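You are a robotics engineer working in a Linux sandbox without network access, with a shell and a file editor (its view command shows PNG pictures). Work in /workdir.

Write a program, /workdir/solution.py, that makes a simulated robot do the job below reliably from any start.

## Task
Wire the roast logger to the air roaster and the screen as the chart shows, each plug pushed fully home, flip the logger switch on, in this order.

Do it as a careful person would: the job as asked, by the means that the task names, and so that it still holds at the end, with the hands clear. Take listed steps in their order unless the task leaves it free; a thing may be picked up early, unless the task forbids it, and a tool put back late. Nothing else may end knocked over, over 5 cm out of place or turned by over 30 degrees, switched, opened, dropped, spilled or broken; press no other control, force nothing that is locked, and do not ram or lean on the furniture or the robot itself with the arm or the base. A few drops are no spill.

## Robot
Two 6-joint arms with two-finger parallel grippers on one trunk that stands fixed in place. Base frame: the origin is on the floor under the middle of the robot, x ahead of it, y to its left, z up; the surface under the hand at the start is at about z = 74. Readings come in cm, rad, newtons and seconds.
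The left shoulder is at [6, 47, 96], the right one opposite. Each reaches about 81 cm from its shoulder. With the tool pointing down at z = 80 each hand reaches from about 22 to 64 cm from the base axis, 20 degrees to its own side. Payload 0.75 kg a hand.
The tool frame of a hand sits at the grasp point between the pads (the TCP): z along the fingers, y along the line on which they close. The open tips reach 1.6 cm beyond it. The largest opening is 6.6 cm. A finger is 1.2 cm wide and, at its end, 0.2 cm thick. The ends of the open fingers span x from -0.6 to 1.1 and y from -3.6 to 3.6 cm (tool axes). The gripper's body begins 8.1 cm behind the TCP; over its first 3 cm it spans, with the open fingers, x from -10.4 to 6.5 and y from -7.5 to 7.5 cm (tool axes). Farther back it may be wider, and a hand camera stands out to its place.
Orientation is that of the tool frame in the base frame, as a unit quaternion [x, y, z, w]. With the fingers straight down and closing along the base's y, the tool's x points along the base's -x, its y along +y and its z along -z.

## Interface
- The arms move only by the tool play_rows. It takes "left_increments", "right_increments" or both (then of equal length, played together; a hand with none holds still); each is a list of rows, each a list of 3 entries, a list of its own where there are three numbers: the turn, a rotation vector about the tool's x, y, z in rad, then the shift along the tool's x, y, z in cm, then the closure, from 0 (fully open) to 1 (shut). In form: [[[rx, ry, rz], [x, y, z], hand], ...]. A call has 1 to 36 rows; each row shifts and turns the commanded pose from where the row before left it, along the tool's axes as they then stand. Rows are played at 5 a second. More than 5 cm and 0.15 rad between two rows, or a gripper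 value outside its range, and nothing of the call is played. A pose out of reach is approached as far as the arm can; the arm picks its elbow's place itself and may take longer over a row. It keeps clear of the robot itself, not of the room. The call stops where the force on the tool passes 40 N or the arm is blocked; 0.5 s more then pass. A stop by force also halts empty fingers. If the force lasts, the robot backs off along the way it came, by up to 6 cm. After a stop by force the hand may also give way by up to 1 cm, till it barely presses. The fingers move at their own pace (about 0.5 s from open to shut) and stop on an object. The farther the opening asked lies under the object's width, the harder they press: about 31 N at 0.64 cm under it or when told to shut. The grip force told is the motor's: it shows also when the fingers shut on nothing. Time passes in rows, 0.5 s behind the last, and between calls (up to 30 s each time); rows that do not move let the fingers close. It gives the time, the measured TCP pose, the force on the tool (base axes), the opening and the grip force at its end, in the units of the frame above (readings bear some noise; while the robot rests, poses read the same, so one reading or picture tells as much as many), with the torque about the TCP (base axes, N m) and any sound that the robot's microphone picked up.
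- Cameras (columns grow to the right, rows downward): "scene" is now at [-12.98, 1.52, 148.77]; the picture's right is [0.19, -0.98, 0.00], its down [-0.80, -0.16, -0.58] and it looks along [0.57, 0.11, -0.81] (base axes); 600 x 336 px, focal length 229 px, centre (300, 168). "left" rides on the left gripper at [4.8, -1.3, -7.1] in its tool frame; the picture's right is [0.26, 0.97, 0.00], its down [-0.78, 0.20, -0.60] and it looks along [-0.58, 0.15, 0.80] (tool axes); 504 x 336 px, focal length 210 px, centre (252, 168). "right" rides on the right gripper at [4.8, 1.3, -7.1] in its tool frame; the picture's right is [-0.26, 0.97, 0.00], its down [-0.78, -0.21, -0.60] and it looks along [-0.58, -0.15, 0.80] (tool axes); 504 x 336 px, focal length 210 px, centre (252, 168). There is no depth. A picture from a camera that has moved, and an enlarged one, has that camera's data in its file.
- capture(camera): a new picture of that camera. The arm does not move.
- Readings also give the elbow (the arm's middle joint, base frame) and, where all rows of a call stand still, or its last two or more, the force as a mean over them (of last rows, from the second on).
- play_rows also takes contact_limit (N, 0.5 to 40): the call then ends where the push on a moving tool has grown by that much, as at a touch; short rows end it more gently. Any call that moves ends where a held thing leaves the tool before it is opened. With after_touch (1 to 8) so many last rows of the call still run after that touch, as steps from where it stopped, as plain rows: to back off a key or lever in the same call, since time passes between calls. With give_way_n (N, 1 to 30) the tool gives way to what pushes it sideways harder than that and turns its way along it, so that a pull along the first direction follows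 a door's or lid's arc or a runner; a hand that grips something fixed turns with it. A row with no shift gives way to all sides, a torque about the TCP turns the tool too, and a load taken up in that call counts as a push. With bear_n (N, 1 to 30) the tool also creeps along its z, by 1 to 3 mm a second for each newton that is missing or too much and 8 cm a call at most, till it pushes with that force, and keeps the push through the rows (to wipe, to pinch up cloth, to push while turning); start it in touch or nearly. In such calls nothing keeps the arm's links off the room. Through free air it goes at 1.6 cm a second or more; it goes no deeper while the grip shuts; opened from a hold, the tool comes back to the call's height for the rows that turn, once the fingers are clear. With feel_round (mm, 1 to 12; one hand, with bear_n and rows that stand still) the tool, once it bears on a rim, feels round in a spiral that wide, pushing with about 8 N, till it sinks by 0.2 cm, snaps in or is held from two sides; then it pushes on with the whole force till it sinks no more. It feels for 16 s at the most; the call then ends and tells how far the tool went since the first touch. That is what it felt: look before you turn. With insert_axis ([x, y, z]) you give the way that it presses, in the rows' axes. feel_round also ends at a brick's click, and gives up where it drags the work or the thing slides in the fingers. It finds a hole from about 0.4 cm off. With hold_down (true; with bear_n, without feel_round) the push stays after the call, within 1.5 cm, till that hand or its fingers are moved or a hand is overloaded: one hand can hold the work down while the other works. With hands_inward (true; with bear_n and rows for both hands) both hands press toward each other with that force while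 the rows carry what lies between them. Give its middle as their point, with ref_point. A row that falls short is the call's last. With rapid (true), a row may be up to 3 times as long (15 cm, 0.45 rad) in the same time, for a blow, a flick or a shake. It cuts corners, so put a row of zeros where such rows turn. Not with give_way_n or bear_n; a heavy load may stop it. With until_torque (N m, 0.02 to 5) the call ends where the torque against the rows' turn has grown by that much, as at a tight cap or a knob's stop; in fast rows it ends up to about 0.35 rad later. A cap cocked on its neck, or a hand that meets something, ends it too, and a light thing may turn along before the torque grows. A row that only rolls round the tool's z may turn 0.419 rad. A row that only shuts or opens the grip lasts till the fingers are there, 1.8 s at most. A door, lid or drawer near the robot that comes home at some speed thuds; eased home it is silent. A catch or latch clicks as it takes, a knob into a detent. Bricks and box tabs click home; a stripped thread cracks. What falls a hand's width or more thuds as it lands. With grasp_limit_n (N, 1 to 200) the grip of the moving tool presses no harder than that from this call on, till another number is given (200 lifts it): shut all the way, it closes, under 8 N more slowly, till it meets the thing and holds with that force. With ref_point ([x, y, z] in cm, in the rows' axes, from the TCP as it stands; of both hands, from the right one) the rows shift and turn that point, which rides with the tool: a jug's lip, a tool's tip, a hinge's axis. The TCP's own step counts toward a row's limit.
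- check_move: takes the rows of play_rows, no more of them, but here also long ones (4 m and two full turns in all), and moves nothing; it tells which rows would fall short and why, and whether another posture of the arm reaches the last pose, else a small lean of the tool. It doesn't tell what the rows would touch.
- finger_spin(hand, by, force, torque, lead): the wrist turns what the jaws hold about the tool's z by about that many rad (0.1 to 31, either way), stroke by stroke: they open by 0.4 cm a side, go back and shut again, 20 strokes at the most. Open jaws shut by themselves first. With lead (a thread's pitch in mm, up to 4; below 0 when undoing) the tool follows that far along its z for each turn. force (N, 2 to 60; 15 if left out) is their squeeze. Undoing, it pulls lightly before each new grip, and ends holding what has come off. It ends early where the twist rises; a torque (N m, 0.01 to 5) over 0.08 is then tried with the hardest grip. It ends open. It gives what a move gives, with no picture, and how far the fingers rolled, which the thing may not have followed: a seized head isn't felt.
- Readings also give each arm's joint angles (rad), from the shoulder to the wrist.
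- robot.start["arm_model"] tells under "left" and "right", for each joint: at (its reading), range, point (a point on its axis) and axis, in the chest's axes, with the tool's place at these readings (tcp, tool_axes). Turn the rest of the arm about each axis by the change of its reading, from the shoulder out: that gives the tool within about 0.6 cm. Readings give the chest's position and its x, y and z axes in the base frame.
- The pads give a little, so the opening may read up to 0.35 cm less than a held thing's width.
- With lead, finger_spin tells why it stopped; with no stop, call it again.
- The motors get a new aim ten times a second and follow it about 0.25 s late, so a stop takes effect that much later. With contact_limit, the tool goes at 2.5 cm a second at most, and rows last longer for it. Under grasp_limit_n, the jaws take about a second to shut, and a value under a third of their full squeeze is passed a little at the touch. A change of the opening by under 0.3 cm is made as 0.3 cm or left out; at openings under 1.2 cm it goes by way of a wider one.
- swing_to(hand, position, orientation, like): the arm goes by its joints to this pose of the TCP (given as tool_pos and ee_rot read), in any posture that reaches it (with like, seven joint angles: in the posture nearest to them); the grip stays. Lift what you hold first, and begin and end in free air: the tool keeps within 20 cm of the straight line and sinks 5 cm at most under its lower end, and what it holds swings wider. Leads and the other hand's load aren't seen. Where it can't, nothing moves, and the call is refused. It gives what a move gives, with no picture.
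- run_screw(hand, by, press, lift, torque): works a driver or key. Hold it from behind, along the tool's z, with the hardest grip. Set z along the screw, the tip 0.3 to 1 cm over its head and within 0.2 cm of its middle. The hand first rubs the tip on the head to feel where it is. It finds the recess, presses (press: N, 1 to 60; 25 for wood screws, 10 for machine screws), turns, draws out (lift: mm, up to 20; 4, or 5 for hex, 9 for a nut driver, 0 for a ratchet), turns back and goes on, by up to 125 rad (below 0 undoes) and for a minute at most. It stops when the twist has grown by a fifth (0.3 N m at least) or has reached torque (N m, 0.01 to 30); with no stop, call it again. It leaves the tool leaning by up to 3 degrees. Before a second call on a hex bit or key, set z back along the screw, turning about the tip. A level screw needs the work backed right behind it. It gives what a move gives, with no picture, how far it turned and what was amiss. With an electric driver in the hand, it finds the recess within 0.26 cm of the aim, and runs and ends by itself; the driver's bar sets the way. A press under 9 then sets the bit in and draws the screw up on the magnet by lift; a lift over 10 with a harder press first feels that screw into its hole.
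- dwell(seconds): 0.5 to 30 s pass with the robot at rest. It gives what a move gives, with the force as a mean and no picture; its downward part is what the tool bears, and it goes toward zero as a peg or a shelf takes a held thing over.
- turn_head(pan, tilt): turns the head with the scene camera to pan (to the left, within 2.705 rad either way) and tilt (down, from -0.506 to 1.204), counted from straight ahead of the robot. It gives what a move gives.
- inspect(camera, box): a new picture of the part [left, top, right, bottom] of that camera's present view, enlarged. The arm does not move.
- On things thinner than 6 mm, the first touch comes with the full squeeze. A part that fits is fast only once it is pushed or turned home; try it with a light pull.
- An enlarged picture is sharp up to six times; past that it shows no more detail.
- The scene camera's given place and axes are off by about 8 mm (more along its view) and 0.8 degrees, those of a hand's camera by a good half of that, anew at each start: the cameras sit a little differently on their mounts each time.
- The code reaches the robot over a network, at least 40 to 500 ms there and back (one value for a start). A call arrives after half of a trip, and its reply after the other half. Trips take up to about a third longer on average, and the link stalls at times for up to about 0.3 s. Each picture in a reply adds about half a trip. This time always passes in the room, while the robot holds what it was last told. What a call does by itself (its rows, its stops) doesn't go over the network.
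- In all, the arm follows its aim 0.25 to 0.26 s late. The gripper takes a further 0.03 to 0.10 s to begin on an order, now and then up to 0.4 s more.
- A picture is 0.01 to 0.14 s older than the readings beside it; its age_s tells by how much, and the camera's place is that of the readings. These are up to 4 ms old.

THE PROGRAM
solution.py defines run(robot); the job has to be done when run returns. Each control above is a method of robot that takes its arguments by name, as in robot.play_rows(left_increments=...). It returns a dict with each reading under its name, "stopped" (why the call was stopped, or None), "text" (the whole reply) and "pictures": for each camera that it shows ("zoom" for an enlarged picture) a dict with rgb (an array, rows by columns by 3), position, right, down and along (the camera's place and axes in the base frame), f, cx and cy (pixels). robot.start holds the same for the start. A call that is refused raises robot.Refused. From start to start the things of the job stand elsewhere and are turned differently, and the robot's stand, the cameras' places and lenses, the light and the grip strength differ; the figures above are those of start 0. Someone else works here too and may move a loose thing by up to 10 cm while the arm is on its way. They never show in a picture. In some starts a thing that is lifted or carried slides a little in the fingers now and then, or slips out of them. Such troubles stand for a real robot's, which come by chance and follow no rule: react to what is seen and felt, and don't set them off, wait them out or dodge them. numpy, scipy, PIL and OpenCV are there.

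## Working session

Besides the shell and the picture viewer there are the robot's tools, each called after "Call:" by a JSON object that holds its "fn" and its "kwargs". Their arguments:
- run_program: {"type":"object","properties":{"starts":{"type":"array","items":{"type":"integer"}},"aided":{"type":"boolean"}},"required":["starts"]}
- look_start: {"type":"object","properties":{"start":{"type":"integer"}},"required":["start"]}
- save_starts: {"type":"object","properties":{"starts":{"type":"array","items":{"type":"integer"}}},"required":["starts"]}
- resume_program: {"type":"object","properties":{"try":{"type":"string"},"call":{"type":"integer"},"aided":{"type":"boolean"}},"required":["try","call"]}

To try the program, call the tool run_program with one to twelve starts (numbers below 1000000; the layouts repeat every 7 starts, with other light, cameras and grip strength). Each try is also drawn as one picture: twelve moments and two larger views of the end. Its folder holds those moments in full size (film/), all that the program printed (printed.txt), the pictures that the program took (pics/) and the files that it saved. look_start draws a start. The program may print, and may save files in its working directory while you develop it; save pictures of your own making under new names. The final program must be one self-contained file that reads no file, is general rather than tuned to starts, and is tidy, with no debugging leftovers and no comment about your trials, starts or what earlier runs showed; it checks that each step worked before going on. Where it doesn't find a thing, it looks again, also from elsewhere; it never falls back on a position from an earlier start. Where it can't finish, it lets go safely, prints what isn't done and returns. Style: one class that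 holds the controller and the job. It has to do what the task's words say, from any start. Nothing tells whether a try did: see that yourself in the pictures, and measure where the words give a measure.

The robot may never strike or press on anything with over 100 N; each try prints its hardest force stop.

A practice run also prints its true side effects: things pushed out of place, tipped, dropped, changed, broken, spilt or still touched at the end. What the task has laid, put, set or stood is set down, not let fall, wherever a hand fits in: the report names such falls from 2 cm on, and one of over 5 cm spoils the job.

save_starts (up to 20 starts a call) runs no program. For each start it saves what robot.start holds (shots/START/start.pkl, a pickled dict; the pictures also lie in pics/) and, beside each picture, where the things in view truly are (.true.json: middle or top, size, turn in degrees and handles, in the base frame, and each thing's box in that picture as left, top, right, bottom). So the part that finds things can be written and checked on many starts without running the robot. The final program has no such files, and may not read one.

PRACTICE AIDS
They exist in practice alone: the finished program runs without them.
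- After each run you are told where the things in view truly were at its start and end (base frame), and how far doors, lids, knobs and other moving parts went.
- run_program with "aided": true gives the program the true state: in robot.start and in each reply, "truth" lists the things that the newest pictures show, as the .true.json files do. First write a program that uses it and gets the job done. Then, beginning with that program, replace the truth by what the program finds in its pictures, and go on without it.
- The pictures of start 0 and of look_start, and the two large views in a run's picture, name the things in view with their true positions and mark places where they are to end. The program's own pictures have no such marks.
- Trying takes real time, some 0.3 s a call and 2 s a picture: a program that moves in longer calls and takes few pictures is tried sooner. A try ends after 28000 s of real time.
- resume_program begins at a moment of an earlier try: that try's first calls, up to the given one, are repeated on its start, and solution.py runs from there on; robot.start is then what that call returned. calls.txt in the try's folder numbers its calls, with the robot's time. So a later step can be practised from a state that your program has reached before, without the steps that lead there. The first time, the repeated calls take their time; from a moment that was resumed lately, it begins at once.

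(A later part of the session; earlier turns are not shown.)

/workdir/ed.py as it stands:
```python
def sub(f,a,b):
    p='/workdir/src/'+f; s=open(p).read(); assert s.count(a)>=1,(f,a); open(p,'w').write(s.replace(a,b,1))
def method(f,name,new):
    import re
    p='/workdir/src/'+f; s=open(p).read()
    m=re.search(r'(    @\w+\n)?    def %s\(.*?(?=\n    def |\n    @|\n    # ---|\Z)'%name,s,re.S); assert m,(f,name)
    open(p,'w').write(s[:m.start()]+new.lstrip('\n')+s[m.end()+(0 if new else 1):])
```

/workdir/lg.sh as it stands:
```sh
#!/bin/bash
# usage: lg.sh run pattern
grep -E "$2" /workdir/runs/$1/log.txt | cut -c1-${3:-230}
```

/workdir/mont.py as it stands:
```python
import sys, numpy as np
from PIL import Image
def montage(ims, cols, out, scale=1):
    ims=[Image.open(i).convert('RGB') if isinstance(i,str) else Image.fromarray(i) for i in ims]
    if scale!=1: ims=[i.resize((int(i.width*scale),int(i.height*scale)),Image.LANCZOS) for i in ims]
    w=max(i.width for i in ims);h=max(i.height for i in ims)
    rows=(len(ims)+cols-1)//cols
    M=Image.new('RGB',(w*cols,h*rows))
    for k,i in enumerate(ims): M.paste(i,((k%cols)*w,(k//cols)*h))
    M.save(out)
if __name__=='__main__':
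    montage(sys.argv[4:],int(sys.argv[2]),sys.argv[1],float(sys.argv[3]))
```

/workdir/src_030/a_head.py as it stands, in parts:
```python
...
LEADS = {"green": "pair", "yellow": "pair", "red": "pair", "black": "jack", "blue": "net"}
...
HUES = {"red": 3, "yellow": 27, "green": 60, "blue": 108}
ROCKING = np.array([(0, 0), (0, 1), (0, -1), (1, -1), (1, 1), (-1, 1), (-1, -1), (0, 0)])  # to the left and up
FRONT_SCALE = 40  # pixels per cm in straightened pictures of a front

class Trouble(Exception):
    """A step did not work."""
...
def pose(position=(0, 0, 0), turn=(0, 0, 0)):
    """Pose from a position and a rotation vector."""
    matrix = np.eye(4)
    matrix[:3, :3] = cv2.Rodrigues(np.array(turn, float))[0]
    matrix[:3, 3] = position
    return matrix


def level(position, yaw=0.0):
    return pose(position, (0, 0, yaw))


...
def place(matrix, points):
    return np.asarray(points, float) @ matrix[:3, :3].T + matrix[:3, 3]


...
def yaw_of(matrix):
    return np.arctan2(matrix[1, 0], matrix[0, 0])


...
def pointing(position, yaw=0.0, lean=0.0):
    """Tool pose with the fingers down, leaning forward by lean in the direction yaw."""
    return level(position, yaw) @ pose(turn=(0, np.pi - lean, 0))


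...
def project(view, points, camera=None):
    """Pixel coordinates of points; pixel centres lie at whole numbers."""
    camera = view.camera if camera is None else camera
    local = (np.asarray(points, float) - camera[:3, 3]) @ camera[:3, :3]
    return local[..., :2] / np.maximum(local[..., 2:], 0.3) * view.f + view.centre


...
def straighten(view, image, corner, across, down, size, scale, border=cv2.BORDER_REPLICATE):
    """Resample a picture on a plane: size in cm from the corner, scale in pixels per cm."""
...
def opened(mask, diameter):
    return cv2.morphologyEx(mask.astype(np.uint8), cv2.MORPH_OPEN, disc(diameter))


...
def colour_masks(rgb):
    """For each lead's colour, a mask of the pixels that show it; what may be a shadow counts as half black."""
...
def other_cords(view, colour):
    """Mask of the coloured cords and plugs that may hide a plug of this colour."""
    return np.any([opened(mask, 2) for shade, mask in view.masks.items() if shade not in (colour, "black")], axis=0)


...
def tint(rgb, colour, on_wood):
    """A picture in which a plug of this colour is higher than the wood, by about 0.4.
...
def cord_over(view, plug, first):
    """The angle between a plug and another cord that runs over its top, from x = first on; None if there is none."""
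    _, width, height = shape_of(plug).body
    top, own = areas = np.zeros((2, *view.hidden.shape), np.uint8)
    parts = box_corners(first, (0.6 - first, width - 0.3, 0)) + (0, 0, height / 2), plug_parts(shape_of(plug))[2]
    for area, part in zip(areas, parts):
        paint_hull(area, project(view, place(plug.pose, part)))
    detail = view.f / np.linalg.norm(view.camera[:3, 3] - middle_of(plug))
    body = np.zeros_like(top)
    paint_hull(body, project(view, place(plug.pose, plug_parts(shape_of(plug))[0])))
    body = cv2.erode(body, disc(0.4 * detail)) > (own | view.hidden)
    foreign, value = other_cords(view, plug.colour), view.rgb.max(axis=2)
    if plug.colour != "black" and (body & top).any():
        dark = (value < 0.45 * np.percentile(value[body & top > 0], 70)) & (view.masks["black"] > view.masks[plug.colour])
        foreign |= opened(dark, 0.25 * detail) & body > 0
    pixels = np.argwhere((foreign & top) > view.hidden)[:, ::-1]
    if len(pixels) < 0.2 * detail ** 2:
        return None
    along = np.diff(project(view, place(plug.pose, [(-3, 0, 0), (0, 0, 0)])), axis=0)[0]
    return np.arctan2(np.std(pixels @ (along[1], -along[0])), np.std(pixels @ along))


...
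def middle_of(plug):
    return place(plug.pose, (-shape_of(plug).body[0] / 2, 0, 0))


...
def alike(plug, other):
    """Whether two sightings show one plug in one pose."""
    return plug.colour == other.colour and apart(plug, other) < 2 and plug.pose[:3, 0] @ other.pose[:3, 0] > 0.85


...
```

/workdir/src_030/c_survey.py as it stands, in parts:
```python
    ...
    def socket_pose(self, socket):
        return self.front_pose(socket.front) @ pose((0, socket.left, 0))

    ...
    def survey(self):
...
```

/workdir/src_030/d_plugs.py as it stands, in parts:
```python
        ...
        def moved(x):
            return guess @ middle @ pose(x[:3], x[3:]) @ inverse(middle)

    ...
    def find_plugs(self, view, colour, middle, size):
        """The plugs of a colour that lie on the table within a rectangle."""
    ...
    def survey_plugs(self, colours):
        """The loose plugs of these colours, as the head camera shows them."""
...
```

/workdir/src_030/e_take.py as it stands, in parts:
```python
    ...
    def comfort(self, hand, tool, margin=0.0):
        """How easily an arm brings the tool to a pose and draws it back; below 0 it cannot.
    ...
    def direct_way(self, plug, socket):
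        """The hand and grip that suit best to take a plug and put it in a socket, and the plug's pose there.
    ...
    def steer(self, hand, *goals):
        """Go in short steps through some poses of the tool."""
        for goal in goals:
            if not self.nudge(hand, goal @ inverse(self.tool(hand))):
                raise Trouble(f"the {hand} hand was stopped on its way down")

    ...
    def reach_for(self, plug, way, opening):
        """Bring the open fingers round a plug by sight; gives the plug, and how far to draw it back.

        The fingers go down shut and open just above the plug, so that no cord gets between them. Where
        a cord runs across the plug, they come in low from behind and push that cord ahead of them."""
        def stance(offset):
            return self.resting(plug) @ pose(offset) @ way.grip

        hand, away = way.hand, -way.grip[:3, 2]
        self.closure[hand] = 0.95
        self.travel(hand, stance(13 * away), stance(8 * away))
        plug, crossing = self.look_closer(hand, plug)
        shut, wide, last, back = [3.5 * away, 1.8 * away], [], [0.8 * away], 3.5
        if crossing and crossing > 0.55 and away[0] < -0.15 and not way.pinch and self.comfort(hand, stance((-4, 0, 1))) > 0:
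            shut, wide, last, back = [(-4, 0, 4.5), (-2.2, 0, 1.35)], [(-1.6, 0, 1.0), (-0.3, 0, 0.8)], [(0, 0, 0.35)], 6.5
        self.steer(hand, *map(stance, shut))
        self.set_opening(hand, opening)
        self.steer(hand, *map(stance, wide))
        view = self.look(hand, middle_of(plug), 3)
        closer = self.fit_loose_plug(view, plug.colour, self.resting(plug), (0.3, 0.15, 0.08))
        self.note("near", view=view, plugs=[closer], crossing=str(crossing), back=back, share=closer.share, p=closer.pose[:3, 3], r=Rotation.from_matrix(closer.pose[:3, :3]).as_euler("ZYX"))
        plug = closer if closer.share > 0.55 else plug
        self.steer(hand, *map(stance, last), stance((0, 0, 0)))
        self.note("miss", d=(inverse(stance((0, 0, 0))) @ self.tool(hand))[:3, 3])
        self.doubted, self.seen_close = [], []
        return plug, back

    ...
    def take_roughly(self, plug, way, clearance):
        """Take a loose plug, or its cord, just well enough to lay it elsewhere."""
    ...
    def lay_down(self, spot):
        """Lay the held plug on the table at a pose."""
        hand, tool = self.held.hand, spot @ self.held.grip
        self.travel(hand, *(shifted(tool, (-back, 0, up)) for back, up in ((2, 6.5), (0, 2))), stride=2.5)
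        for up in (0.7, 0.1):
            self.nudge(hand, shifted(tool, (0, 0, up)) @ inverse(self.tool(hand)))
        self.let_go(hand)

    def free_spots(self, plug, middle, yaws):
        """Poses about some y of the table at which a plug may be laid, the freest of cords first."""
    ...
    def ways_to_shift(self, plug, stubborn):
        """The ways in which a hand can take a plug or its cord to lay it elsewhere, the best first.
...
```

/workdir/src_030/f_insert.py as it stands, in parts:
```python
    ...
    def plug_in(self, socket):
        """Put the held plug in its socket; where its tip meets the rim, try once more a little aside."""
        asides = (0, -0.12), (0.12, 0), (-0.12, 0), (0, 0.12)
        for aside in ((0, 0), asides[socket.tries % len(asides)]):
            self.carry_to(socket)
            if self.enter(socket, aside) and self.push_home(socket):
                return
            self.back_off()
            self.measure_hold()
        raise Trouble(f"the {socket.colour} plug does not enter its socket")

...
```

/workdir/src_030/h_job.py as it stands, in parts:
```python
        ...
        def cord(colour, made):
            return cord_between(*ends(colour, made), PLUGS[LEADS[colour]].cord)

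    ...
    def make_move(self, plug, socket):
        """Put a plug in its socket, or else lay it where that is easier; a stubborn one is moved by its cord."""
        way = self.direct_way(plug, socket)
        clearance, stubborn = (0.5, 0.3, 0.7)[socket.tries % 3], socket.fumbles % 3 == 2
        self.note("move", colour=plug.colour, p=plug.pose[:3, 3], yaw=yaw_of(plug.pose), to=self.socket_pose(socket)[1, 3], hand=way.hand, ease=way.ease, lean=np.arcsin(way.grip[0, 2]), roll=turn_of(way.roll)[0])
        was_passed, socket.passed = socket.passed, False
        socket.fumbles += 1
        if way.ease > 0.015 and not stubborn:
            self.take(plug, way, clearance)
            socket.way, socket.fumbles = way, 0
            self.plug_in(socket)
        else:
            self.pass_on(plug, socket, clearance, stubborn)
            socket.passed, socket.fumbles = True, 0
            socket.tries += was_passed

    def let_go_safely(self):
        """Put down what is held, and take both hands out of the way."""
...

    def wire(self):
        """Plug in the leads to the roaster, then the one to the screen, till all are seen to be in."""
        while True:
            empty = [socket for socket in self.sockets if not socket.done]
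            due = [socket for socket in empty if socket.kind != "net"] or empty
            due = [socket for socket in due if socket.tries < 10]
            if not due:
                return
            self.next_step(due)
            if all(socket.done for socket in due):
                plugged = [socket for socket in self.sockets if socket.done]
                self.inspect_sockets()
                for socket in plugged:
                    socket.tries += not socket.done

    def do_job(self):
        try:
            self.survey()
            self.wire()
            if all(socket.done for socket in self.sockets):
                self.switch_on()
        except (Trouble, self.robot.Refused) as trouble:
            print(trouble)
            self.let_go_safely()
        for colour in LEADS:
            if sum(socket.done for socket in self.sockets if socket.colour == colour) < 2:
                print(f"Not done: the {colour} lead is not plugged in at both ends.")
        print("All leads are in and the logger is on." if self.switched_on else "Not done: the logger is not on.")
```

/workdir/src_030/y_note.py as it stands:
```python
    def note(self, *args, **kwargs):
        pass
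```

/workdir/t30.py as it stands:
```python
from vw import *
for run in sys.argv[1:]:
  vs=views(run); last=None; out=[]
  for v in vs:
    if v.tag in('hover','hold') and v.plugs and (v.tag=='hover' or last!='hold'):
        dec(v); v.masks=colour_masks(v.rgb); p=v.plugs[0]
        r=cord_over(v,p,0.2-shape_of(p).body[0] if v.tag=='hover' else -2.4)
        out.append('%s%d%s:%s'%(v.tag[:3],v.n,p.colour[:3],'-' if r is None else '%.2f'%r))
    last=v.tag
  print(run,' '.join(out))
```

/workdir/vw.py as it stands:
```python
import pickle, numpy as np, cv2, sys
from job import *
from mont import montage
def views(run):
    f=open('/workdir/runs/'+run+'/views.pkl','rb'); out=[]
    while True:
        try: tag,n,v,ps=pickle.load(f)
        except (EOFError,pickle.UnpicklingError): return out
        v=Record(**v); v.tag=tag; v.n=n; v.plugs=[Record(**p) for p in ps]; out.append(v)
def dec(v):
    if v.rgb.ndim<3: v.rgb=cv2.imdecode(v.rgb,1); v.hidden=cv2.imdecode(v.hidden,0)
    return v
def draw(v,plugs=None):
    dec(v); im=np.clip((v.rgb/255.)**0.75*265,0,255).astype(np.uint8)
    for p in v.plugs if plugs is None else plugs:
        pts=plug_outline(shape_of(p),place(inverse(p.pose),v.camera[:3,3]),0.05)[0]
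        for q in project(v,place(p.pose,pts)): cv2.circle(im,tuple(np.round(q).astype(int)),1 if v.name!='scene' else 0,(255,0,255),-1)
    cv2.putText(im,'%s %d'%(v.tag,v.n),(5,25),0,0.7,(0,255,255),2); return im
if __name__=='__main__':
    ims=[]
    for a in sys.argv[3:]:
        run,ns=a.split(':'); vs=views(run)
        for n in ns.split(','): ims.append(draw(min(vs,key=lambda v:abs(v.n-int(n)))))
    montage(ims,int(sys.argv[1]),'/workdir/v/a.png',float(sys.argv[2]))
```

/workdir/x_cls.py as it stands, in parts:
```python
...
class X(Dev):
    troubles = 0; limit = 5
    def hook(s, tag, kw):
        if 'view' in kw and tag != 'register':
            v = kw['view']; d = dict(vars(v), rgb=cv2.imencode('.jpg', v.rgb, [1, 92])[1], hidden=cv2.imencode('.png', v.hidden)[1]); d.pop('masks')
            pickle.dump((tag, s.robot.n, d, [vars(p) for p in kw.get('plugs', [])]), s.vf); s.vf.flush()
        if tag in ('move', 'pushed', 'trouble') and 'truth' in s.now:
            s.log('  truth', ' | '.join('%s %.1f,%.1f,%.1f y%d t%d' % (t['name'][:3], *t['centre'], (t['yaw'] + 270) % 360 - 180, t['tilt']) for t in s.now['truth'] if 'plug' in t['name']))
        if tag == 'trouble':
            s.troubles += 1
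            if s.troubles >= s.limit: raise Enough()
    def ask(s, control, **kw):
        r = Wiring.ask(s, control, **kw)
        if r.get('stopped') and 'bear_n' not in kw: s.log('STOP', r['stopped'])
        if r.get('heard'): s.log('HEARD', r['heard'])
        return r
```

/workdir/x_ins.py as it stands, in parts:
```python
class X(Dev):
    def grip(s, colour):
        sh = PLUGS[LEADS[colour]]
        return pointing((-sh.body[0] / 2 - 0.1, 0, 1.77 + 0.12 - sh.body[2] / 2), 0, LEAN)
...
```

```bash
cd /workdir && cat > /tmp/e.py <<'EOF'
from ed import *
sub('a_head.py', '''    foreign, value = other_cords(view, plug.colour), view.rgb.max(axis=2)
    if plug.colour != "black" and (body & top).any():
        dark = (value < 0.45 * np.percentile(value[body & top > 0], 70)) & (view.masks["black"] > view.masks[plug.colour])
        foreign |= opened(dark, 0.25 * detail) & body > 0
''', '''    foreign = other_cords(view, plug.colour)
    if plug.colour != "black" and (body & top).any():
        dark, grey = (image < share * np.percentile(image[body & top > 0], 70)
                      for image, share in ((view.rgb.max(axis=2), 0.45), (tint(view.rgb, plug.colour, True), 0.4)))
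        foreign |= opened(dark & grey, 0.25 * detail) & body > 0
''')
sub('e_take.py', "[3.5 * away, 1.8 * away], [], [0.8 * away]", "[3.8 * away, 2.1 * away], [], [0.9 * away]")
sub('e_take.py', '''        plug = closer if closer.share > 0.55 else plug
        self.steer(hand, *map(stance, last), stance((0, 0, 0)))
''', '''        if closer.share > 0.55:
            plug = closer
        elif moved := [other for other in self.find_plugs(view, plug.colour, middle_of(plug), (8, 8)) if alike(plug, other)]:
            plug, last = moved[0], [2.1 * away, 0.9 * away]
        self.steer(hand, *map(stance, last), stance((0, 0, 0)))
''')
method('e_take.py', 'pass_on', '''
    def shift(self, plug, spots, suits, clearance=0.5, stubborn=False):
        """Lay a plug at the first of some spots that suits and that a hand can manage; tell if there was one."""
        def able(way, spot):
            tool = spot @ way.squared
            return abs(yaw_of(tool @ pointing((0, 0, 0)))) < 1.7 and self.comfort(way.hand, tool) > 0.08

        ways = self.ways_to_shift(plug, stubborn)
        for spot, way in ((spot, way) for first in (0, 6) for spot in spots[:120] for way in ways[first:first + 6]):
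            if able(way, spot) and suits(spot):
                self.note("pass", hand=way.hand, pinch=way.pinch, span=way.span, spot=spot[:3, 3], yaw=yaw_of(spot), lean=np.arcsin(np.hypot(*way.grip[:2, 2])))
                self.take_roughly(plug, way, clearance)
                self.lay_down(spot)
                return True
        return False

    def pass_on(self, plug, socket, clearance, stubborn):
        """Lay a plug where the hand that serves its socket can take it, or at least nearer to that;
        one that faces the robot may first have to be laid crosswise."""
        def ready(spot):
            swing = np.clip((spot[1, 3] - here) / 25, -0.75, 0.75)  # the cord turns the plug once it is let go
            return all(self.direct_way(Record(colour=plug.colour, pose=spot @ level((0, 0, 0), turn)), socket).ease > 0.05
                       for turn in (swing, 0))

        here, there, yaw = plug.pose[1, 3], self.socket_pose(socket)[1, 3], yaw_of(plug.pose)
        middle = np.clip(here, there - 10, there + 10) if here * there > 0 else 0.0
        halfway = (middle, [np.copysign(np.pi / 2, yaw)]) if abs(yaw) > 1.7 else (middle / 2, FORWARD)
        if not (self.shift(plug, self.free_spots(plug, middle, FORWARD), ready, clearance, stubborn)
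                or self.shift(plug, self.free_spots(plug, *halfway), np.any, clearance, stubborn)):
            raise Trouble(f"no hand can take the {plug.colour} plug where it lies")
''')
sub('a_head.py', 'FRONT_SCALE = 40', 'FORWARD = (0.0, 0.35, -0.35)  # the yaws at which a plug is laid down\nFRONT_SCALE = 40')
sub('f_insert.py', "for aside in ((0, 0), asides[socket.tries % len(asides)]):", "for aside in ((0, 0), (0, 0), asides[socket.tries % len(asides)]):")
sub('f_insert.py', "where its tip meets the rim, try once more a little aside.", "where its tip keeps meeting the rim, try a little aside.")
sub('h_job.py', '''        clearance, stubborn = (0.5, 0.3, 0.7)[socket.tries % 3], socket.fumbles % 3 == 2
''', '''        clearance, stubborn = (0.5, 0.3, 0.7)[socket.tries % 3], socket.fumbles % 4 >= 2
''')
sub('h_job.py', "self.pass_on(plug, socket, clearance, stubborn)", "self.pass_on(plug, socket, clearance, stubborn and socket.tries % 2 == 1)")
sub('h_job.py', '''"""Put a plug in its socket, or else lay it where that is easier; a stubborn one is moved by its cord."""''', '''"""Put a plug in its socket; if it is out of reach or hard to grip, lay it where that is easier."""''')
sub('h_job.py', '''    def wire(self):
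''', '''    def set_aside(self):
        """Lay the screen's lead beside the others if it lies among them, or they would drag it under their cords."""
        side = np.sign(np.mean([self.socket_pose(socket)[1, 3] for socket in self.sockets if socket.kind == "net"]))
        for _ in range(4):
            plugs = sorted(self.survey_plugs(LEADS), key=lambda plug: -side * plug.pose[1, 3])
            last = [plug for plug in plugs if LEADS[plug.colour] == "net"]
            edge = max((side * middle_of(plug)[1] for plug in plugs if LEADS[plug.colour] != "net"), default=np.inf)
            if len(last) != 2 or not side * middle_of(last[1])[1] < edge + 2 < 30:
                return
            plug, least = (last[0], edge + 13) if side * middle_of(last[0])[1] < edge + 11 else (last[1], edge + 5)
            try:
                spots = [spot for spot in self.free_spots(plug, side * least, FORWARD) if 0 <= side * spot[1, 3] - least < 4]
                self.shift(plug, spots, np.any)
            except Trouble as trouble:
                print(trouble)
                self.note("trouble", what=str(trouble))
                self.let_go_safely()

    def wire(self):
''')
sub('h_job.py', "            self.survey()\n", "            self.survey()\n            self.set_aside()\n")
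EOF
python3 /tmp/e.py; ./build.sh x_cls.py x_job.py;  python3 t30.py 029_start2{0,3,4} 028_start18 030_start{27,34,36}| tr ' ' '\n' | grep -v ':-$' | tr '\n' ' '
```

```text
029_start20 hov472blu:1.21 029_start23 hov240bla:0.22 hol249bla:0.21 hov355bla:0.24 029_start24 028_start18 hov306yel:1.01 hov341yel:1.08 030_start27 hov434blu:0.50 030_start34 hov397blu:1.22 hov417blu:0.33 030_start36 hol409blu:1.13 
```

```bash
cd /workdir && cat > t42.py <<'EOF'
from vw import *
v=min(views('030_start36'),key=lambda v:abs(v.n-409)); dec(v); v.masks=colour_masks(v.rgb); p=v.plugs[0]
t=tint(v.rgb,'blue',True)
for x in np.arange(-2.8,0.3,0.3):
    q=np.round(project(v,place(p.pose,(x,0.2,0.7)))).astype(int); print('%.1f'%x,v.rgb[q[1],q[0]],'%.2f'%t[q[1],q[0]],v.hidden[q[1],q[0]])
im=np.hstack([v.rgb,np.repeat(np.clip(t*400+100,0,255).astype(np.uint8)[...,None],3,2)]); cv2.imwrite('v/a.png',im[...,::-1])
EOF
python3 t42.py
```

```text
-2.8 [26 39 65] 0.36 0
-2.5 [54 60 73] 0.13 0
-2.2 [54 58 69] 0.10 0
-1.9 [57 59 70] 0.09 0
-1.6 [59 61 72] 0.09 0
-1.3 [ 74  98 144] 0.29 0
-1.0 [ 84 121 173] 0.32 0
-0.7 [ 81 117 171] 0.33 0
-0.4 [ 82 118 172] 0.33 0
-0.1 [200 196 191] -0.02 0
0.2 [209 192 165] -0.11 0
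```

View /workdir/v/a.png

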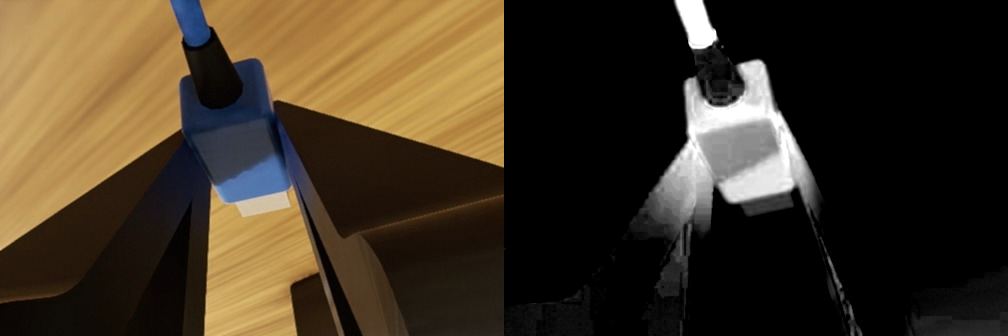

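```bash
cd /workdir && cat > /tmp/e.py <<'EOF'
from ed import *
sub('a_head.py', '''        dark, grey = (image < share * np.percentile(image[body & top > 0], 70)
                      for image, share in ((view.rgb.max(axis=2), 0.45), (tint(view.rgb, plug.colour, True), 0.4)))
''', '''        tests = (view.rgb.max(axis=2), 0.45), (tint(view.rgb, plug.colour, True), 0.4 if HUES[plug.colour] < 40 else 0.1)
        dark, grey = (image < share * np.percentile(image[body & top > 0], 70) for image, share in tests)
''')
EOF
python3 /tmp/e.py; ./build.sh x_cls.py x_job.py;  python3 t30.py 029_start2{0,3,4} 028_start18 030_start{27,34,36}| tr ' ' '\n' | grep -v ':-$' | tr '\n' ' '; sed -i 's/limit = 5/limit = 9/' x_cls.py; ./build.sh x_cls.py x_job.py
```

```text
029_start20 hov472blu:1.21 029_start23 hov240bla:0.22 hol249bla:0.21 hov355bla:0.24 029_start24 028_start18 hov306yel:1.01 hov341yel:1.08 030_start27 hov434blu:0.50 030_start34 hov397blu:1.22 hov417blu:0.33 030_start36 
```

Call:
{"fn": "run_program", "kwargs": {"starts": [41,43,39,48,50,46], "aided": true}}

```text
start 41: the program ran to its end; ended at 925 s after 523 calls; force stops 1, the hardest at 40 N; side effects: none; picture: runs/031_start41/film.png
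truly, at the start (base frame, cm): green lead middle [29.8, 39.5, 74.3]; green plug middle [45.5, 40.6, 74.6], turned -104.0 degrees; green plug middle [43.0, 30.9, 74.6], turned -104.0 degrees; yellow lead middle [28.5, 3.1, 74.3]; yellow plug middle [43.7, 6.8, 74.6], turned -95.0 degrees; yellow plug middle [42.8, -3.1, 74.6], turned -95.0 degrees; red lead middle [31.6, 23.6, 74.3]; red plug middle [47.2, 22.3, 74.6], turned -113.0 degrees; red plug middle [43.3, 13.1, 74.6], turned -113.0 degrees; black lead middle [35.7, -15.7, 74.3]; black plug middle [45.8, -8.7, 74.7], turned -79.0 degrees; black plug middle [47.6, -18.6, 74.7], turned -79.0 degrees; blue lead middle [26.1, -21.1, 74.4]; blue plug middle [36.5, -13.2, 74.7], turned -75.0 degrees; blue plug middle [39.0, -22.9, 74.7], turned -75.0 degrees; logger switch middle [58.0, -12.3, 82.6], turned to 8.0 degrees (shut 8.0, open -8.0)
truly, at the end (base frame, cm): green lead middle [41.4, 15.2, 76.3]; green plug middle [52.6, 34.0, 78.2], turned -90.0 degrees; green plug middle [52.5, -3.5, 78.2], turned -90.0 degrees; yellow lead middle [41.5, 10.4, 76.3]; yellow plug middle [52.5, 29.0, 78.2], turned -91.0 degrees; yellow plug middle [52.5, -8.5, 78.2], turned -89.0 degrees; red lead middle [38.7, 12.2, 75.6]; red plug middle [52.5, 24.0, 78.2], turned -92.0 degrees; red plug middle [52.5, 1.5, 78.2], turned -91.0 degrees; black lead middle [41.8, 12.7, 76.0]; black plug middle [52.6, 19.0, 78.2], turned -90.0 degrees; black plug middle [52.6, 6.5, 78.2], turned -90.0 degrees; blue lead middle [41.2, -22.1, 76.1]; blue plug middle [52.6, -13.5, 78.2], turned -89.0 degrees; blue plug middle [52.6, -30.6, 78.2], turned -88.0 degrees; logger switch middle [58.0, -12.3, 82.6], turned to -8.0 degrees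 (shut 8.0, open -8.0)
truly, parts that move: logger switch turns from 8 (shut) to -8 (open) degrees: 8 at the start, -8 to 8 on the way, -8 at the end
All leads are in and the logger is on.

start 43: the program ran to its end; ended at 956 s after 563 calls; force stops 0; side effects: none; picture: runs/031_start43/film.png
truly, at the start (base frame, cm): green lead middle [30.1, 24.3, 74.3]; green plug middle [45.3, 28.8, 74.6], turned -93.0 degrees; green plug middle [44.7, 18.8, 74.6], turned -93.0 degrees; yellow lead middle [29.2, 5.5, 74.3]; yellow plug middle [44.5, 8.9, 74.6], turned -96.0 degrees; yellow plug middle [43.5, -1.1, 74.6], turned -96.0 degrees; red lead middle [29.6, 17.9, 74.3]; red plug middle [44.2, 23.5, 74.6], turned -87.0 degrees; red plug middle [44.7, 13.5, 74.6], turned -87.0 degrees; black lead middle [33.6, -13.3, 74.4]; black plug middle [44.4, -7.7, 74.7], turned -86.0 degrees; black plug middle [45.1, -17.6, 74.7], turned -86.0 degrees; blue lead middle [25.7, -14.8, 74.3]; blue plug middle [38.6, -12.8, 74.7], turned -104.0 degrees; blue plug middle [36.2, -22.5, 74.7], turned -104.0 degrees; logger switch middle [58.0, -12.3, 82.6], turned to 8.0 degrees (shut 8.0, open -8.0)
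truly, at the end (base frame, cm): green lead middle [41.5, 15.7, 76.0]; green plug middle [52.6, 34.0, 78.2], turned -90.0 degrees; green plug middle [52.5, -3.5, 78.2], turned -90.0 degrees; yellow lead middle [44.1, 10.7, 76.9]; yellow plug middle [52.5, 29.0, 78.2], turned -89.0 degrees; yellow plug middle [52.5, -8.4, 78.2], turned -92.0 degrees; red lead middle [38.7, 13.2, 75.4]; red plug middle [52.5, 24.0, 78.2], turned -91.0 degrees; red plug middle [52.5, 1.5, 78.2], turned -89.0 degrees; black lead middle [47.3, 5.9, 78.4]; black plug middle [52.6, 18.9, 78.2], turned -88.0 degrees; black plug middle [52.5, 6.4, 78.2], turned -88.0 degrees; blue lead middle [48.0, -14.7, 78.1]; blue plug middle [52.6, -13.5, 78.2], turned -91.0 degrees; blue plug middle [52.6, -30.5, 78.2], turned -91.0 degrees; logger switch middle [58.0, -12.3, 82.6], turned to -8.0 degrees (shut 8.0, open -8.0)
truly, parts that move: logger switch turns from 8 (shut) to -8 (open) degrees: 8 at the start, -8 to 8 on the way, -8 at the end
the fingers did not close on the blue lead alone
the blue plug is not where it was seen
All leads are in and the logger is on.

start 39: the program ran to its end; ended at 1290 s after 715 calls; force stops 0; side effects: log blue lead a is still touched; picture: runs/031_start39/film.png
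truly, at the start (base frame, cm): green lead middle [33.3, 39.9, 74.3]; green plug middle [48.7, 42.9, 74.6], turned -98.0 degrees; green plug middle [47.4, 32.9, 74.6], turned -98.0 degrees; yellow lead middle [31.3, -1.8, 74.3]; yellow plug middle [43.8, 7.8, 74.6], turned -71.0 degrees; yellow plug middle [47.0, -1.7, 74.6], turned -71.0 degrees; red lead middle [32.6, 22.1, 74.3]; red plug middle [47.8, 26.0, 74.6], turned -94.0 degrees; red plug middle [47.1, 16.0, 74.6], turned -94.0 degrees; black lead middle [36.2, -11.7, 74.5]; black plug middle [47.3, -7.1, 74.7], turned -91.0 degrees; black plug middle [47.4, -17.0, 74.7], turned -93.0 degrees; blue lead middle [34.3, -16.8, 74.3]; blue plug middle [46.7, -13.6, 74.7], turned -97.0 degrees; blue plug middle [45.6, -23.6, 74.7], turned -96.0 degrees; logger switch middle [58.0, -12.3, 82.6], turned to 8.0 degrees (shut 8.0, open -8.0)
truly, at the end (base frame, cm): green lead middle [41.6, 14.4, 76.0]; green plug middle [52.5, 34.0, 78.2], turned -90.0 degrees; green plug middle [52.5, -3.5, 78.2], turned -91.0 degrees; yellow lead middle [41.6, 10.6, 75.8]; yellow plug middle [52.5, 29.0, 78.2], turned -90.0 degrees; yellow plug middle [52.5, -8.5, 78.2], turned -90.0 degrees; red lead middle [38.9, 12.8, 75.2]; red plug middle [52.5, 24.0, 78.2], turned -90.0 degrees; red plug middle [52.5, 1.5, 78.2], turned -89.0 degrees; black lead middle [45.1, 7.5, 77.0]; black plug middle [52.6, 18.9, 78.2], turned -88.0 degrees; black plug middle [52.6, 6.4, 78.2], turned -89.0 degrees; blue lead middle [43.1, -9.0, 77.9]; blue plug middle [38.9, -19.0, 74.8], turned -128.0 degrees; blue plug middle [52.6, -13.4, 78.2], turned -92.0 degrees; logger switch middle [58.0, -12.3, 82.6], turned to 8.0 degrees (shut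 8.0, open -8.0)
truly, parts that move: logger switch turns from 8 (shut) to -8 (open) degrees: 8 at the start, 8 to 8 on the way, 8 at the end
the fingers did not close on the blue plug alone
the blue plug is not where it was seen
the blue plug is not where it was seen
the fingers did not close on the blue plug alone
the blue plug is not where it was seen
the blue plug is not where it was seen
the fingers did not close on the blue plug alone
the blue plug is not where it was seen
the fingers did not close on the blue plug alone
enough

start 48: the program ran to its end; ended at 1104 s after 512 calls; force stops 0; side effects: none; picture: runs/031_start48/film.png
truly, at the start (base frame, cm): green lead middle [29.8, 39.5, 74.3]; green plug middle [45.5, 40.6, 74.6], turned -104.0 degrees; green plug middle [43.0, 30.9, 74.6], turned -104.0 degrees; yellow lead middle [28.5, 3.1, 74.3]; yellow plug middle [43.7, 6.8, 74.6], turned -95.0 degrees; yellow plug middle [42.8, -3.1, 74.6], turned -95.0 degrees; red lead middle [31.6, 23.6, 74.3]; red plug middle [47.2, 22.3, 74.6], turned -113.0 degrees; red plug middle [43.3, 13.1, 74.6], turned -113.0 degrees; black lead middle [35.7, -15.7, 74.3]; black plug middle [45.8, -8.7, 74.7], turned -79.0 degrees; black plug middle [47.6, -18.6, 74.7], turned -79.0 degrees; blue lead middle [26.1, -21.1, 74.4]; blue plug middle [36.5, -13.2, 74.7], turned -75.0 degrees; blue plug middle [39.0, -22.9, 74.7], turned -75.0 degrees; logger switch middle [58.0, -12.3, 82.6], turned to 8.0 degrees (shut 8.0, open -8.0)
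truly, at the end (base frame, cm): green lead middle [41.4, 15.2, 76.3]; green plug middle [52.5, 34.0, 78.2], turned -90.0 degrees; green plug middle [52.5, -3.5, 78.2], turned -89.0 degrees; yellow lead middle [41.4, 10.2, 76.2]; yellow plug middle [52.5, 29.0, 78.2], turned -89.0 degrees; yellow plug middle [52.5, -8.5, 78.2], turned -89.0 degrees; red lead middle [38.9, 13.0, 75.4]; red plug middle [52.5, 24.0, 78.2], turned -92.0 degrees; red plug middle [52.5, 1.5, 78.2], turned -90.0 degrees; black lead middle [41.8, 12.7, 76.0]; black plug middle [52.6, 19.0, 78.2], turned -90.0 degrees; black plug middle [52.6, 6.5, 78.2], turned -90.0 degrees; blue lead middle [41.2, -22.0, 76.0]; blue plug middle [52.6, -13.6, 78.2], turned -89.0 degrees; blue plug middle [52.6, -30.5, 78.2], turned -89.0 degrees; logger switch middle [58.0, -12.3, 82.6], turned to -8.0 degrees (shut 8.0, open -8.0)
truly, parts that move: logger switch turns from 8 (shut) to -8 (open) degrees: 8 at the start, -8 to 8 on the way, -8 at the end
the fingers did not close on the black plug alone
All leads are in and the logger is on.

start 50: the program ran to its end; ended at 1130 s after 565 calls; force stops 0; side effects: none; picture: runs/031_start50/film.png
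truly, at the start (base frame, cm): green lead middle [30.1, 24.3, 74.3]; green plug middle [45.3, 28.8, 74.6], turned -93.0 degrees; green plug middle [44.7, 18.8, 74.6], turned -93.0 degrees; yellow lead middle [29.2, 5.5, 74.3]; yellow plug middle [44.5, 8.9, 74.6], turned -96.0 degrees; yellow plug middle [43.5, -1.1, 74.6], turned -96.0 degrees; red lead middle [29.6, 17.9, 74.3]; red plug middle [44.2, 23.5, 74.6], turned -87.0 degrees; red plug middle [44.7, 13.5, 74.6], turned -87.0 degrees; black lead middle [33.6, -13.3, 74.4]; black plug middle [44.4, -7.7, 74.7], turned -86.0 degrees; black plug middle [45.1, -17.6, 74.7], turned -86.0 degrees; blue lead middle [25.7, -14.8, 74.3]; blue plug middle [38.6, -12.8, 74.7], turned -104.0 degrees; blue plug middle [36.2, -22.5, 74.7], turned -104.0 degrees; logger switch middle [58.0, -12.3, 82.6], turned to 8.0 degrees (shut 8.0, open -8.0)
truly, at the end (base frame, cm): green lead middle [41.5, 15.4, 76.0]; green plug middle [52.5, 34.0, 78.2], turned -90.0 degrees; green plug middle [52.5, -3.5, 78.2], turned -90.0 degrees; yellow lead middle [41.8, 10.7, 75.7]; yellow plug middle [52.5, 29.0, 78.2], turned -90.0 degrees; yellow plug middle [52.5, -8.5, 78.2], turned -90.0 degrees; red lead middle [38.7, 12.7, 75.4]; red plug middle [52.6, 24.0, 78.2], turned -90.0 degrees; red plug middle [52.5, 1.5, 78.2], turned -89.0 degrees; black lead middle [47.1, 5.9, 78.4]; black plug middle [52.6, 18.9, 78.2], turned -88.0 degrees; black plug middle [52.6, 6.4, 78.2], turned -88.0 degrees; blue lead middle [47.8, -14.6, 78.1]; blue plug middle [52.6, -13.5, 78.2], turned -90.0 degrees; blue plug middle [52.6, -30.4, 78.2], turned -92.0 degrees; logger switch middle [58.0, -12.3, 82.6], turned to -8.0 degrees (shut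 8.0, open -8.0)
truly, parts that move: logger switch turns from 8 (shut) to -8 (open) degrees: 8 at the start, -8 to 8 on the way, -8 at the end
the left hand did not get where it was sent
All leads are in and the logger is on.

start 46: the program ran to its end; ended at 1257 s after 756 calls; force stops 2, the hardest at 43 N; side effects: none; picture: runs/031_start46/film.png
truly, at the start (base frame, cm): green lead middle [33.3, 39.9, 74.3]; green plug middle [48.7, 42.8, 74.6], turned -98.0 degrees; green plug middle [47.4, 32.9, 74.6], turned -98.0 degrees; yellow lead middle [31.3, -1.8, 74.3]; yellow plug middle [43.8, 7.8, 74.6], turned -71.0 degrees; yellow plug middle [47.0, -1.7, 74.6], turned -71.0 degrees; red lead middle [32.6, 22.0, 74.3]; red plug middle [47.8, 26.0, 74.6], turned -94.0 degrees; red plug middle [47.1, 16.0, 74.6], turned -94.0 degrees; black lead middle [36.2, -11.7, 74.5]; black plug middle [47.3, -7.1, 74.7], turned -91.0 degrees; black plug middle [47.4, -17.1, 74.7], turned -93.0 degrees; blue lead middle [34.3, -16.8, 74.3]; blue plug middle [46.7, -13.6, 74.7], turned -97.0 degrees; blue plug middle [45.6, -23.6, 74.7], turned -96.0 degrees; logger switch middle [58.0, -12.3, 82.6], turned to 8.0 degrees (shut 8.0, open -8.0)
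truly, at the end (base frame, cm): green lead middle [42.2, 14.2, 76.0]; green plug middle [52.5, 34.0, 78.2], turned -91.0 degrees; green plug middle [52.5, -3.5, 78.1], turned -90.0 degrees; yellow lead middle [41.9, 10.6, 75.9]; yellow plug middle [52.6, 29.0, 78.2], turned -90.0 degrees; red lead middle [38.8, 12.8, 75.3]; red plug middle [52.5, 24.0, 78.2], turned -89.0 degrees; red plug middle [52.5, 1.5, 78.2], turned -90.0 degrees; black lead middle [44.7, 7.5, 77.1]; black plug middle [52.6, 18.9, 78.2], turned -89.0 degrees; black plug middle [52.6, 6.5, 78.2], turned -89.0 degrees; blue lead middle [45.1, -14.0, 76.3]; blue plug middle [49.3, -5.4, 75.4], turned -97.0 degrees; blue plug middle [52.6, -30.5, 78.2], turned -91.0 degrees; wiring chart middle [80.4, -5.3, 91.3], turned -98.0 degrees
truly, parts that move: logger switch turns from 8 (shut) to -8 (open) degrees: 8 at the start, 8 to 8 on the way, 8 at the end
the fingers did not close on the blue plug alone
the fingers did not close on the blue plug alone
the right hand was stopped: stopped in row 8 (right hand): the force on the tool passed its limit at 43 N (the readings are from after the stop); the commanded pose is now the measured one
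the right hand was stopped: stopped in row 4 (right hand): the force on the tool passed its limit at 40 N (the readings are from after the stop); the commanded pose is now the measured one
the blue plug is not where it was seen
the fingers did not close on the blue lead alone
the blue plug is not where it was seen
the blue plug is not where it was seen
the blue plug is not where it was seen
the blue plug is not where it was seen
enough
```

```bash
cd /workdir && for s in 39 43; do echo == $s; ./lg.sh 031_start$s '\] (move|pass|trouble)' 130 ; done; ls runs/031_start39 runs/031_start39/pics | head -20
```

```text
== 39
[51 62s] pass hand=right pinch=False span=1.6 spot=[ 40.718 -29.615  74.571] yaw=0.0 lean=0.2
[71 99s] pass hand=right pinch=False span=1.6 spot=[ 40.718 -21.626  74.571] yaw=0.0 lean=0.419
[93 135s] move colour=red p=[49.014 26.419 74.499] yaw=-0.048 to=24.519 hand=left ease=0.24 lean=0.289 roll=0.0
[130 207s] move colour=yellow p=[45.089  8.661 74.518] yaw=0.334 to=29.519 hand=left ease=0.211 lean=0.419 roll=0.0
[168 285s] move colour=red p=[48.155 16.483 74.778] yaw=-0.002 to=1.996 hand=left ease=0.155 lean=0.549 roll=0.0
[200 351s] move colour=black p=[48.618 -6.605 74.52 ] yaw=0.13 to=19.519 hand=left ease=-0.183 lean=0.549 roll=-0.4
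[201 351s] pass hand=right pinch=False span=1.4 spot=[40.718 -1.    74.571] yaw=0.0 lean=0.419
[220 388s] move colour=black p=[41.017 -0.499 74.541] yaw=0.465 to=19.519 hand=left ease=0.071 lean=0.419 roll=0.0
[252 451s] move colour=black p=[ 48.455 -10.805  74.592] yaw=-0.855 to=6.996 hand=right ease=0.099 lean=0.419 roll=0.7
[296 550s] move colour=yellow p=[48.248 -2.01  74.57 ] yaw=-0.632 to=-8.004 hand=left ease=-1.0 lean=0.419 roll=0.0
[297 550s] pass hand=left pinch=False span=2.5 spot=[40.718 -2.01  74.521] yaw=0.0 lean=0.65
[316 586s] move colour=yellow p=[41.922 -2.752 74.484] yaw=-0.347 to=-8.004 hand=right ease=0.229 lean=0.419 roll=0.0
[348 652s] move colour=green p=[48.553 33.251 74.486] yaw=-0.116 to=-3.004 hand=left ease=-0.098 lean=0.659 roll=0.0
[349 652s] pass hand=left pinch=False span=3.356 spot=[40.718 -4.    74.521] yaw=0.0 lean=0.419
[368 688s] move colour=green p=[41.607 -4.549 74.456] yaw=-0.588 to=-3.004 hand=right ease=0.132 lean=0.419 roll=0.0
[404 757s] move colour=green p=[46.398 39.845 74.481] yaw=1.139 to=34.519 hand=left ease=0.143 lean=0.419 roll=0.0
[445 832s] move colour=blue p=[43.876  2.644 74.591] yaw=-0.684 to=-13.004 hand=left ease=-1.0 lean=0.419 roll=0.0
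[446 832s] pass hand=left pinch=False span=1.6 spot=[40.718 -4.    74.571] yaw=0.0 lean=0.419
[465 869s] move colour=blue p=[ 37.368 -17.5    74.553] yaw=-1.455 to=-13.004 hand=right ease=0.39 lean=0.419 roll=0.0
[497 935s] move colour=blue p=[52.521  5.734 74.065] yaw=-0.16 to=-30.002 hand=right ease=-0.029 lean=0.659 roll=0.0
[498 935s] pass hand=left pinch=True span=1.6 spot=[37.718 -8.    74.571] yaw=0.0 lean=0.65
[517 972s] move colour=blue p=[36.542 -9.873 74.593] yaw=-1.044 to=-30.002 hand=right ease=0.264 lean=0.419 roll=0.0
[526 990s] trouble what=the fingers did not close on the blue plug alone
[535 999s] move colour=blue p=[36.578 -9.858 74.592] yaw=-1.076 to=-30.002 hand=right ease=0.264 lean=0.419 roll=0.0
[537 1006s] trouble what=the blue plug is not where it was seen
[546 1013s] move colour=blue p=[ 36.917 -11.446  73.149] yaw=-1.1 to=-30.002 hand=right ease=0.264 lean=0.419 roll=0.0
[547 1013s] pass hand=right pinch=False span=1.6 spot=[ 40.718 -20.002  74.571] yaw=0.0 lean=0.419
[566 1050s] move colour=blue p=[ 39.955 -16.838  74.728] yaw=-0.841 to=-30.002 hand=right ease=0.264 lean=0.419 roll=0.0
[568 1056s] trouble what=the blue plug is not where it was seen
[577 1063s] move colour=blue p=[ 40.916 -18.477  72.809] yaw=-0.918 to=-30.002 hand=right ease=0.264 lean=0.419 roll=0.0
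[586 1082s] trouble what=the fingers did not close on the blue plug alone
[595 1091s] move colour=blue p=[ 40.135 -17.016  74.471] yaw=-0.883 to=-30.002 hand=right ease=0.264 lean=0.419 roll=0.0
[596 1091s] pass hand=right pinch=False span=1.6 spot=[ 40.718 -22.002  74.571] yaw=0.0 lean=0.419
[615 1129s] move colour=blue p=[ 41.127 -16.737  74.696] yaw=-0.597 to=-30.002 hand=right ease=0.264 lean=0.419 roll=0.0
[617 1134s] trouble what=the blue plug is not where it was seen
[626 1142s] move colour=blue p=[ 42.155 -17.84   73.177] yaw=-0.65 to=-30.002 hand=right ease=0.264 lean=0.419 roll=0.0
[628 1149s] trouble what=the blue plug is not where it was seen
[637 1156s] move colour=blue p=[ 40.979 -16.8    74.746] yaw=-0.676 to=-30.002 hand=right ease=0.264 lean=0.419 roll=0.0
[638 1156s] pass hand=right pinch=False span=1.6 spot=[ 40.718 -21.002  74.571] yaw=0.0 lean=0.419
[657 1194s] move colour=blue p=[ 40.842 -19.091  74.741] yaw=-0.696 to=-30.002 hand=right ease=0.264 lean=0.419 roll=0.0
[666 1212s] trouble what=the fingers did not close on the blue plug alone
[675 1220s] move colour=blue p=[ 40.808 -19.012  74.732] yaw=-0.663 to=-30.002 hand=right ease=0.264 lean=0.419 roll=0.0
[677 1227s] trouble what=the blue plug is not where it was seen
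[686 1235s] move colour=blue p=[ 41.793 -20.146  73.285] yaw=-0.715 to=-30.002 hand=right ease=0.264 lean=0.419 roll=0.0
[687 1235s] pass hand=right pinch=False span=1.6 spot=[ 40.718 -24.146  74.571] yaw=0.0 lean=0.419
[706 1272s] move colour=blue p=[ 40.26  -19.478  74.658] yaw=-0.545 to=-30.002 hand=right ease=0.264 lean=0.419 roll=0.0
[715 1290s] trouble what=the fingers did not close on the blue plug alone
== 43
[54 56s] pass hand=right pinch=False span=1.6 spot=[ 41.069 -30.903  74.619] yaw=0.0 lean=0.2
[74 87s] pass hand=right pinch=False span=1.6 spot=[ 41.069 -22.901  74.619] yaw=0.0 lean=0.419
[96 119s] move colour=green p=[47.266 28.519 74.538] yaw=-0.052 to=33.688 hand=left ease=0.232 lean=0.289 roll=0.0
[129 179s] move colour=yellow p=[45.234 -1.491 74.64 ] yaw=-0.108 to=-8.827 hand=right ease=0.208 lean=0.419 roll=0.0
[162 244s] move colour=green p=[46.355 18.416 74.949] yaw=-0.059 to=-3.827 hand=left ease=-1.0 lean=0.419 roll=0.0
[163 244s] pass hand=left pinch=False span=2.5 spot=[41.069  0.    74.569] yaw=0.35 lean=0.419
[182 282s] move colour=green p=[42.27   1.988 74.496] yaw=-0.657 to=-3.827 hand=left ease=-1.0 lean=0.419 roll=0.0
[183 282s] pass hand=left pinch=False span=2.5 spot=[41.069 -3.    74.569] yaw=0.0 lean=0.419
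[202 316s] move colour=green p=[41.454 -3.672 74.785] yaw=-0.535 to=-3.827 hand=right ease=0.145 lean=0.419 roll=0.0
[239 386s] move colour=red p=[45.873 23.211 74.985] yaw=0.045 to=23.689 hand=left ease=0.244 lean=0.419 roll=0.0
[272 446s] move colour=yellow p=[46.446  8.463 74.566] yaw=-0.121 to=28.688 hand=left ease=0.282 lean=0.419 roll=0.0
[306 512s] move colour=red p=[46.615 13.447 74.539] yaw=0.086 to=1.173 hand=left ease=0.152 lean=0.659 roll=0.0
[342 577s] move colour=black p=[43.758 -8.918 74.585] yaw=0.535 to=18.689 hand=left ease=-0.105 lean=0.549 roll=-0.4
[343 577s] pass hand=right pinch=False span=1.4 spot=[37.069  0.    74.619] yaw=0.0 lean=0.419
[362 610s] move colour=black p=[37.229  0.581 74.573] yaw=0.577 to=18.689 hand=left ease=0.147 lean=0.419 roll=0.0
[396 669s] move colour=black p=[ 48.106 -10.376  74.615] yaw=-0.833 to=6.173 hand=left ease=0.075 lean=0.659 roll=0.0
[438 742s] move colour=blue p=[48.511  4.933 74.489] yaw=-0.144 to=-13.826 hand=left ease=-1.0 lean=0.419 roll=0.0
[439 742s] pass hand=left pinch=False span=1.6 spot=[41.069  0.    74.619] yaw=0.0 lean=0.419
[448 760s] trouble what=the fingers did not close on the blue lead alone
[457 768s] move colour=blue p=[48.506  5.926 74.89 ] yaw=-0.098 to=-13.826 hand=left ease=-1.0 lean=0.419 roll=0.0
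[458 768s] pass hand=left pinch=False span=1.6 spot=[41.069  0.    74.619] yaw=0.0 lean=0.419
[477 802s] move colour=blue p=[44.769  1.666 74.596] yaw=-0.185 to=-13.826 hand=right ease=0.054 lean=0.419 roll=0.0
[479 807s] trouble what=the blue plug is not where it was seen
[488 815s] move colour=blue p=[43.209  1.485 76.473] yaw=-0.238 to=-13.826 hand=right ease=0.111 lean=0.419 roll=0.0
[520 874s] move colour=blue p=[ 36.956 -19.25   74.593] yaw=-1.323 to=-30.849 hand=right ease=0.221 lean=0.419 roll=0.0
runs/031_start39:
calls.txt
film
film.png
log.txt
pics
printed.txt
rec.pkl
solution.py
views.pkl

runs/031_start39/pics:
000_left.json
000_left.png
000_right.json
000_right.png
000_scene.json
000_scene.png
005_scene.json
005_scene.png
```

```bash
cd /workdir && cat > sv2.py <<'EOF'
"""usage: sv2.py cols scale left right near run:n1,n2 -> plan view of a part of the table, from the survey pictures before each call"""
from vw import *
ims=[]; L,R,near=map(float,sys.argv[3:6])
for a in sys.argv[6:]:
    run,ns=a.split(':'); vs=[v for v in views(run) if v.tag=='survey']
    for n in map(int,ns.split(',')):
        three=[v for v in vs if v.n<=n][-3:]; sc=10; parts=[]
        for v,(l,r) in zip(three,((48,17),(17,-17),(-17,-46))):
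            l,r=min(l,L),max(r,R)
            if l>r: dec(v); parts.append(straighten(v,v.rgb,(56,l,75),(0,-1,0),(-1,0,0),(l-r,56-near),sc))
        im=np.hstack(parts); im=np.clip((im/255.)**0.75*265,0,255).astype(np.uint8)
        cv2.putText(im,'%s %d'%(run[-2:],n),(5,im.shape[0]-8),0,0.7,(0,0,0),2); ims.append(im)
montage(ims,int(sys.argv[1]),'/workdir/v/a.png',float(sys.argv[2]))
EOF
python3 sv2.py 3 0.9 14 -36 23 031_start39:51,71,93,252,445,497 031_start43:54,96,396 031_start41:55,75,100
```

```text
(no output)
```

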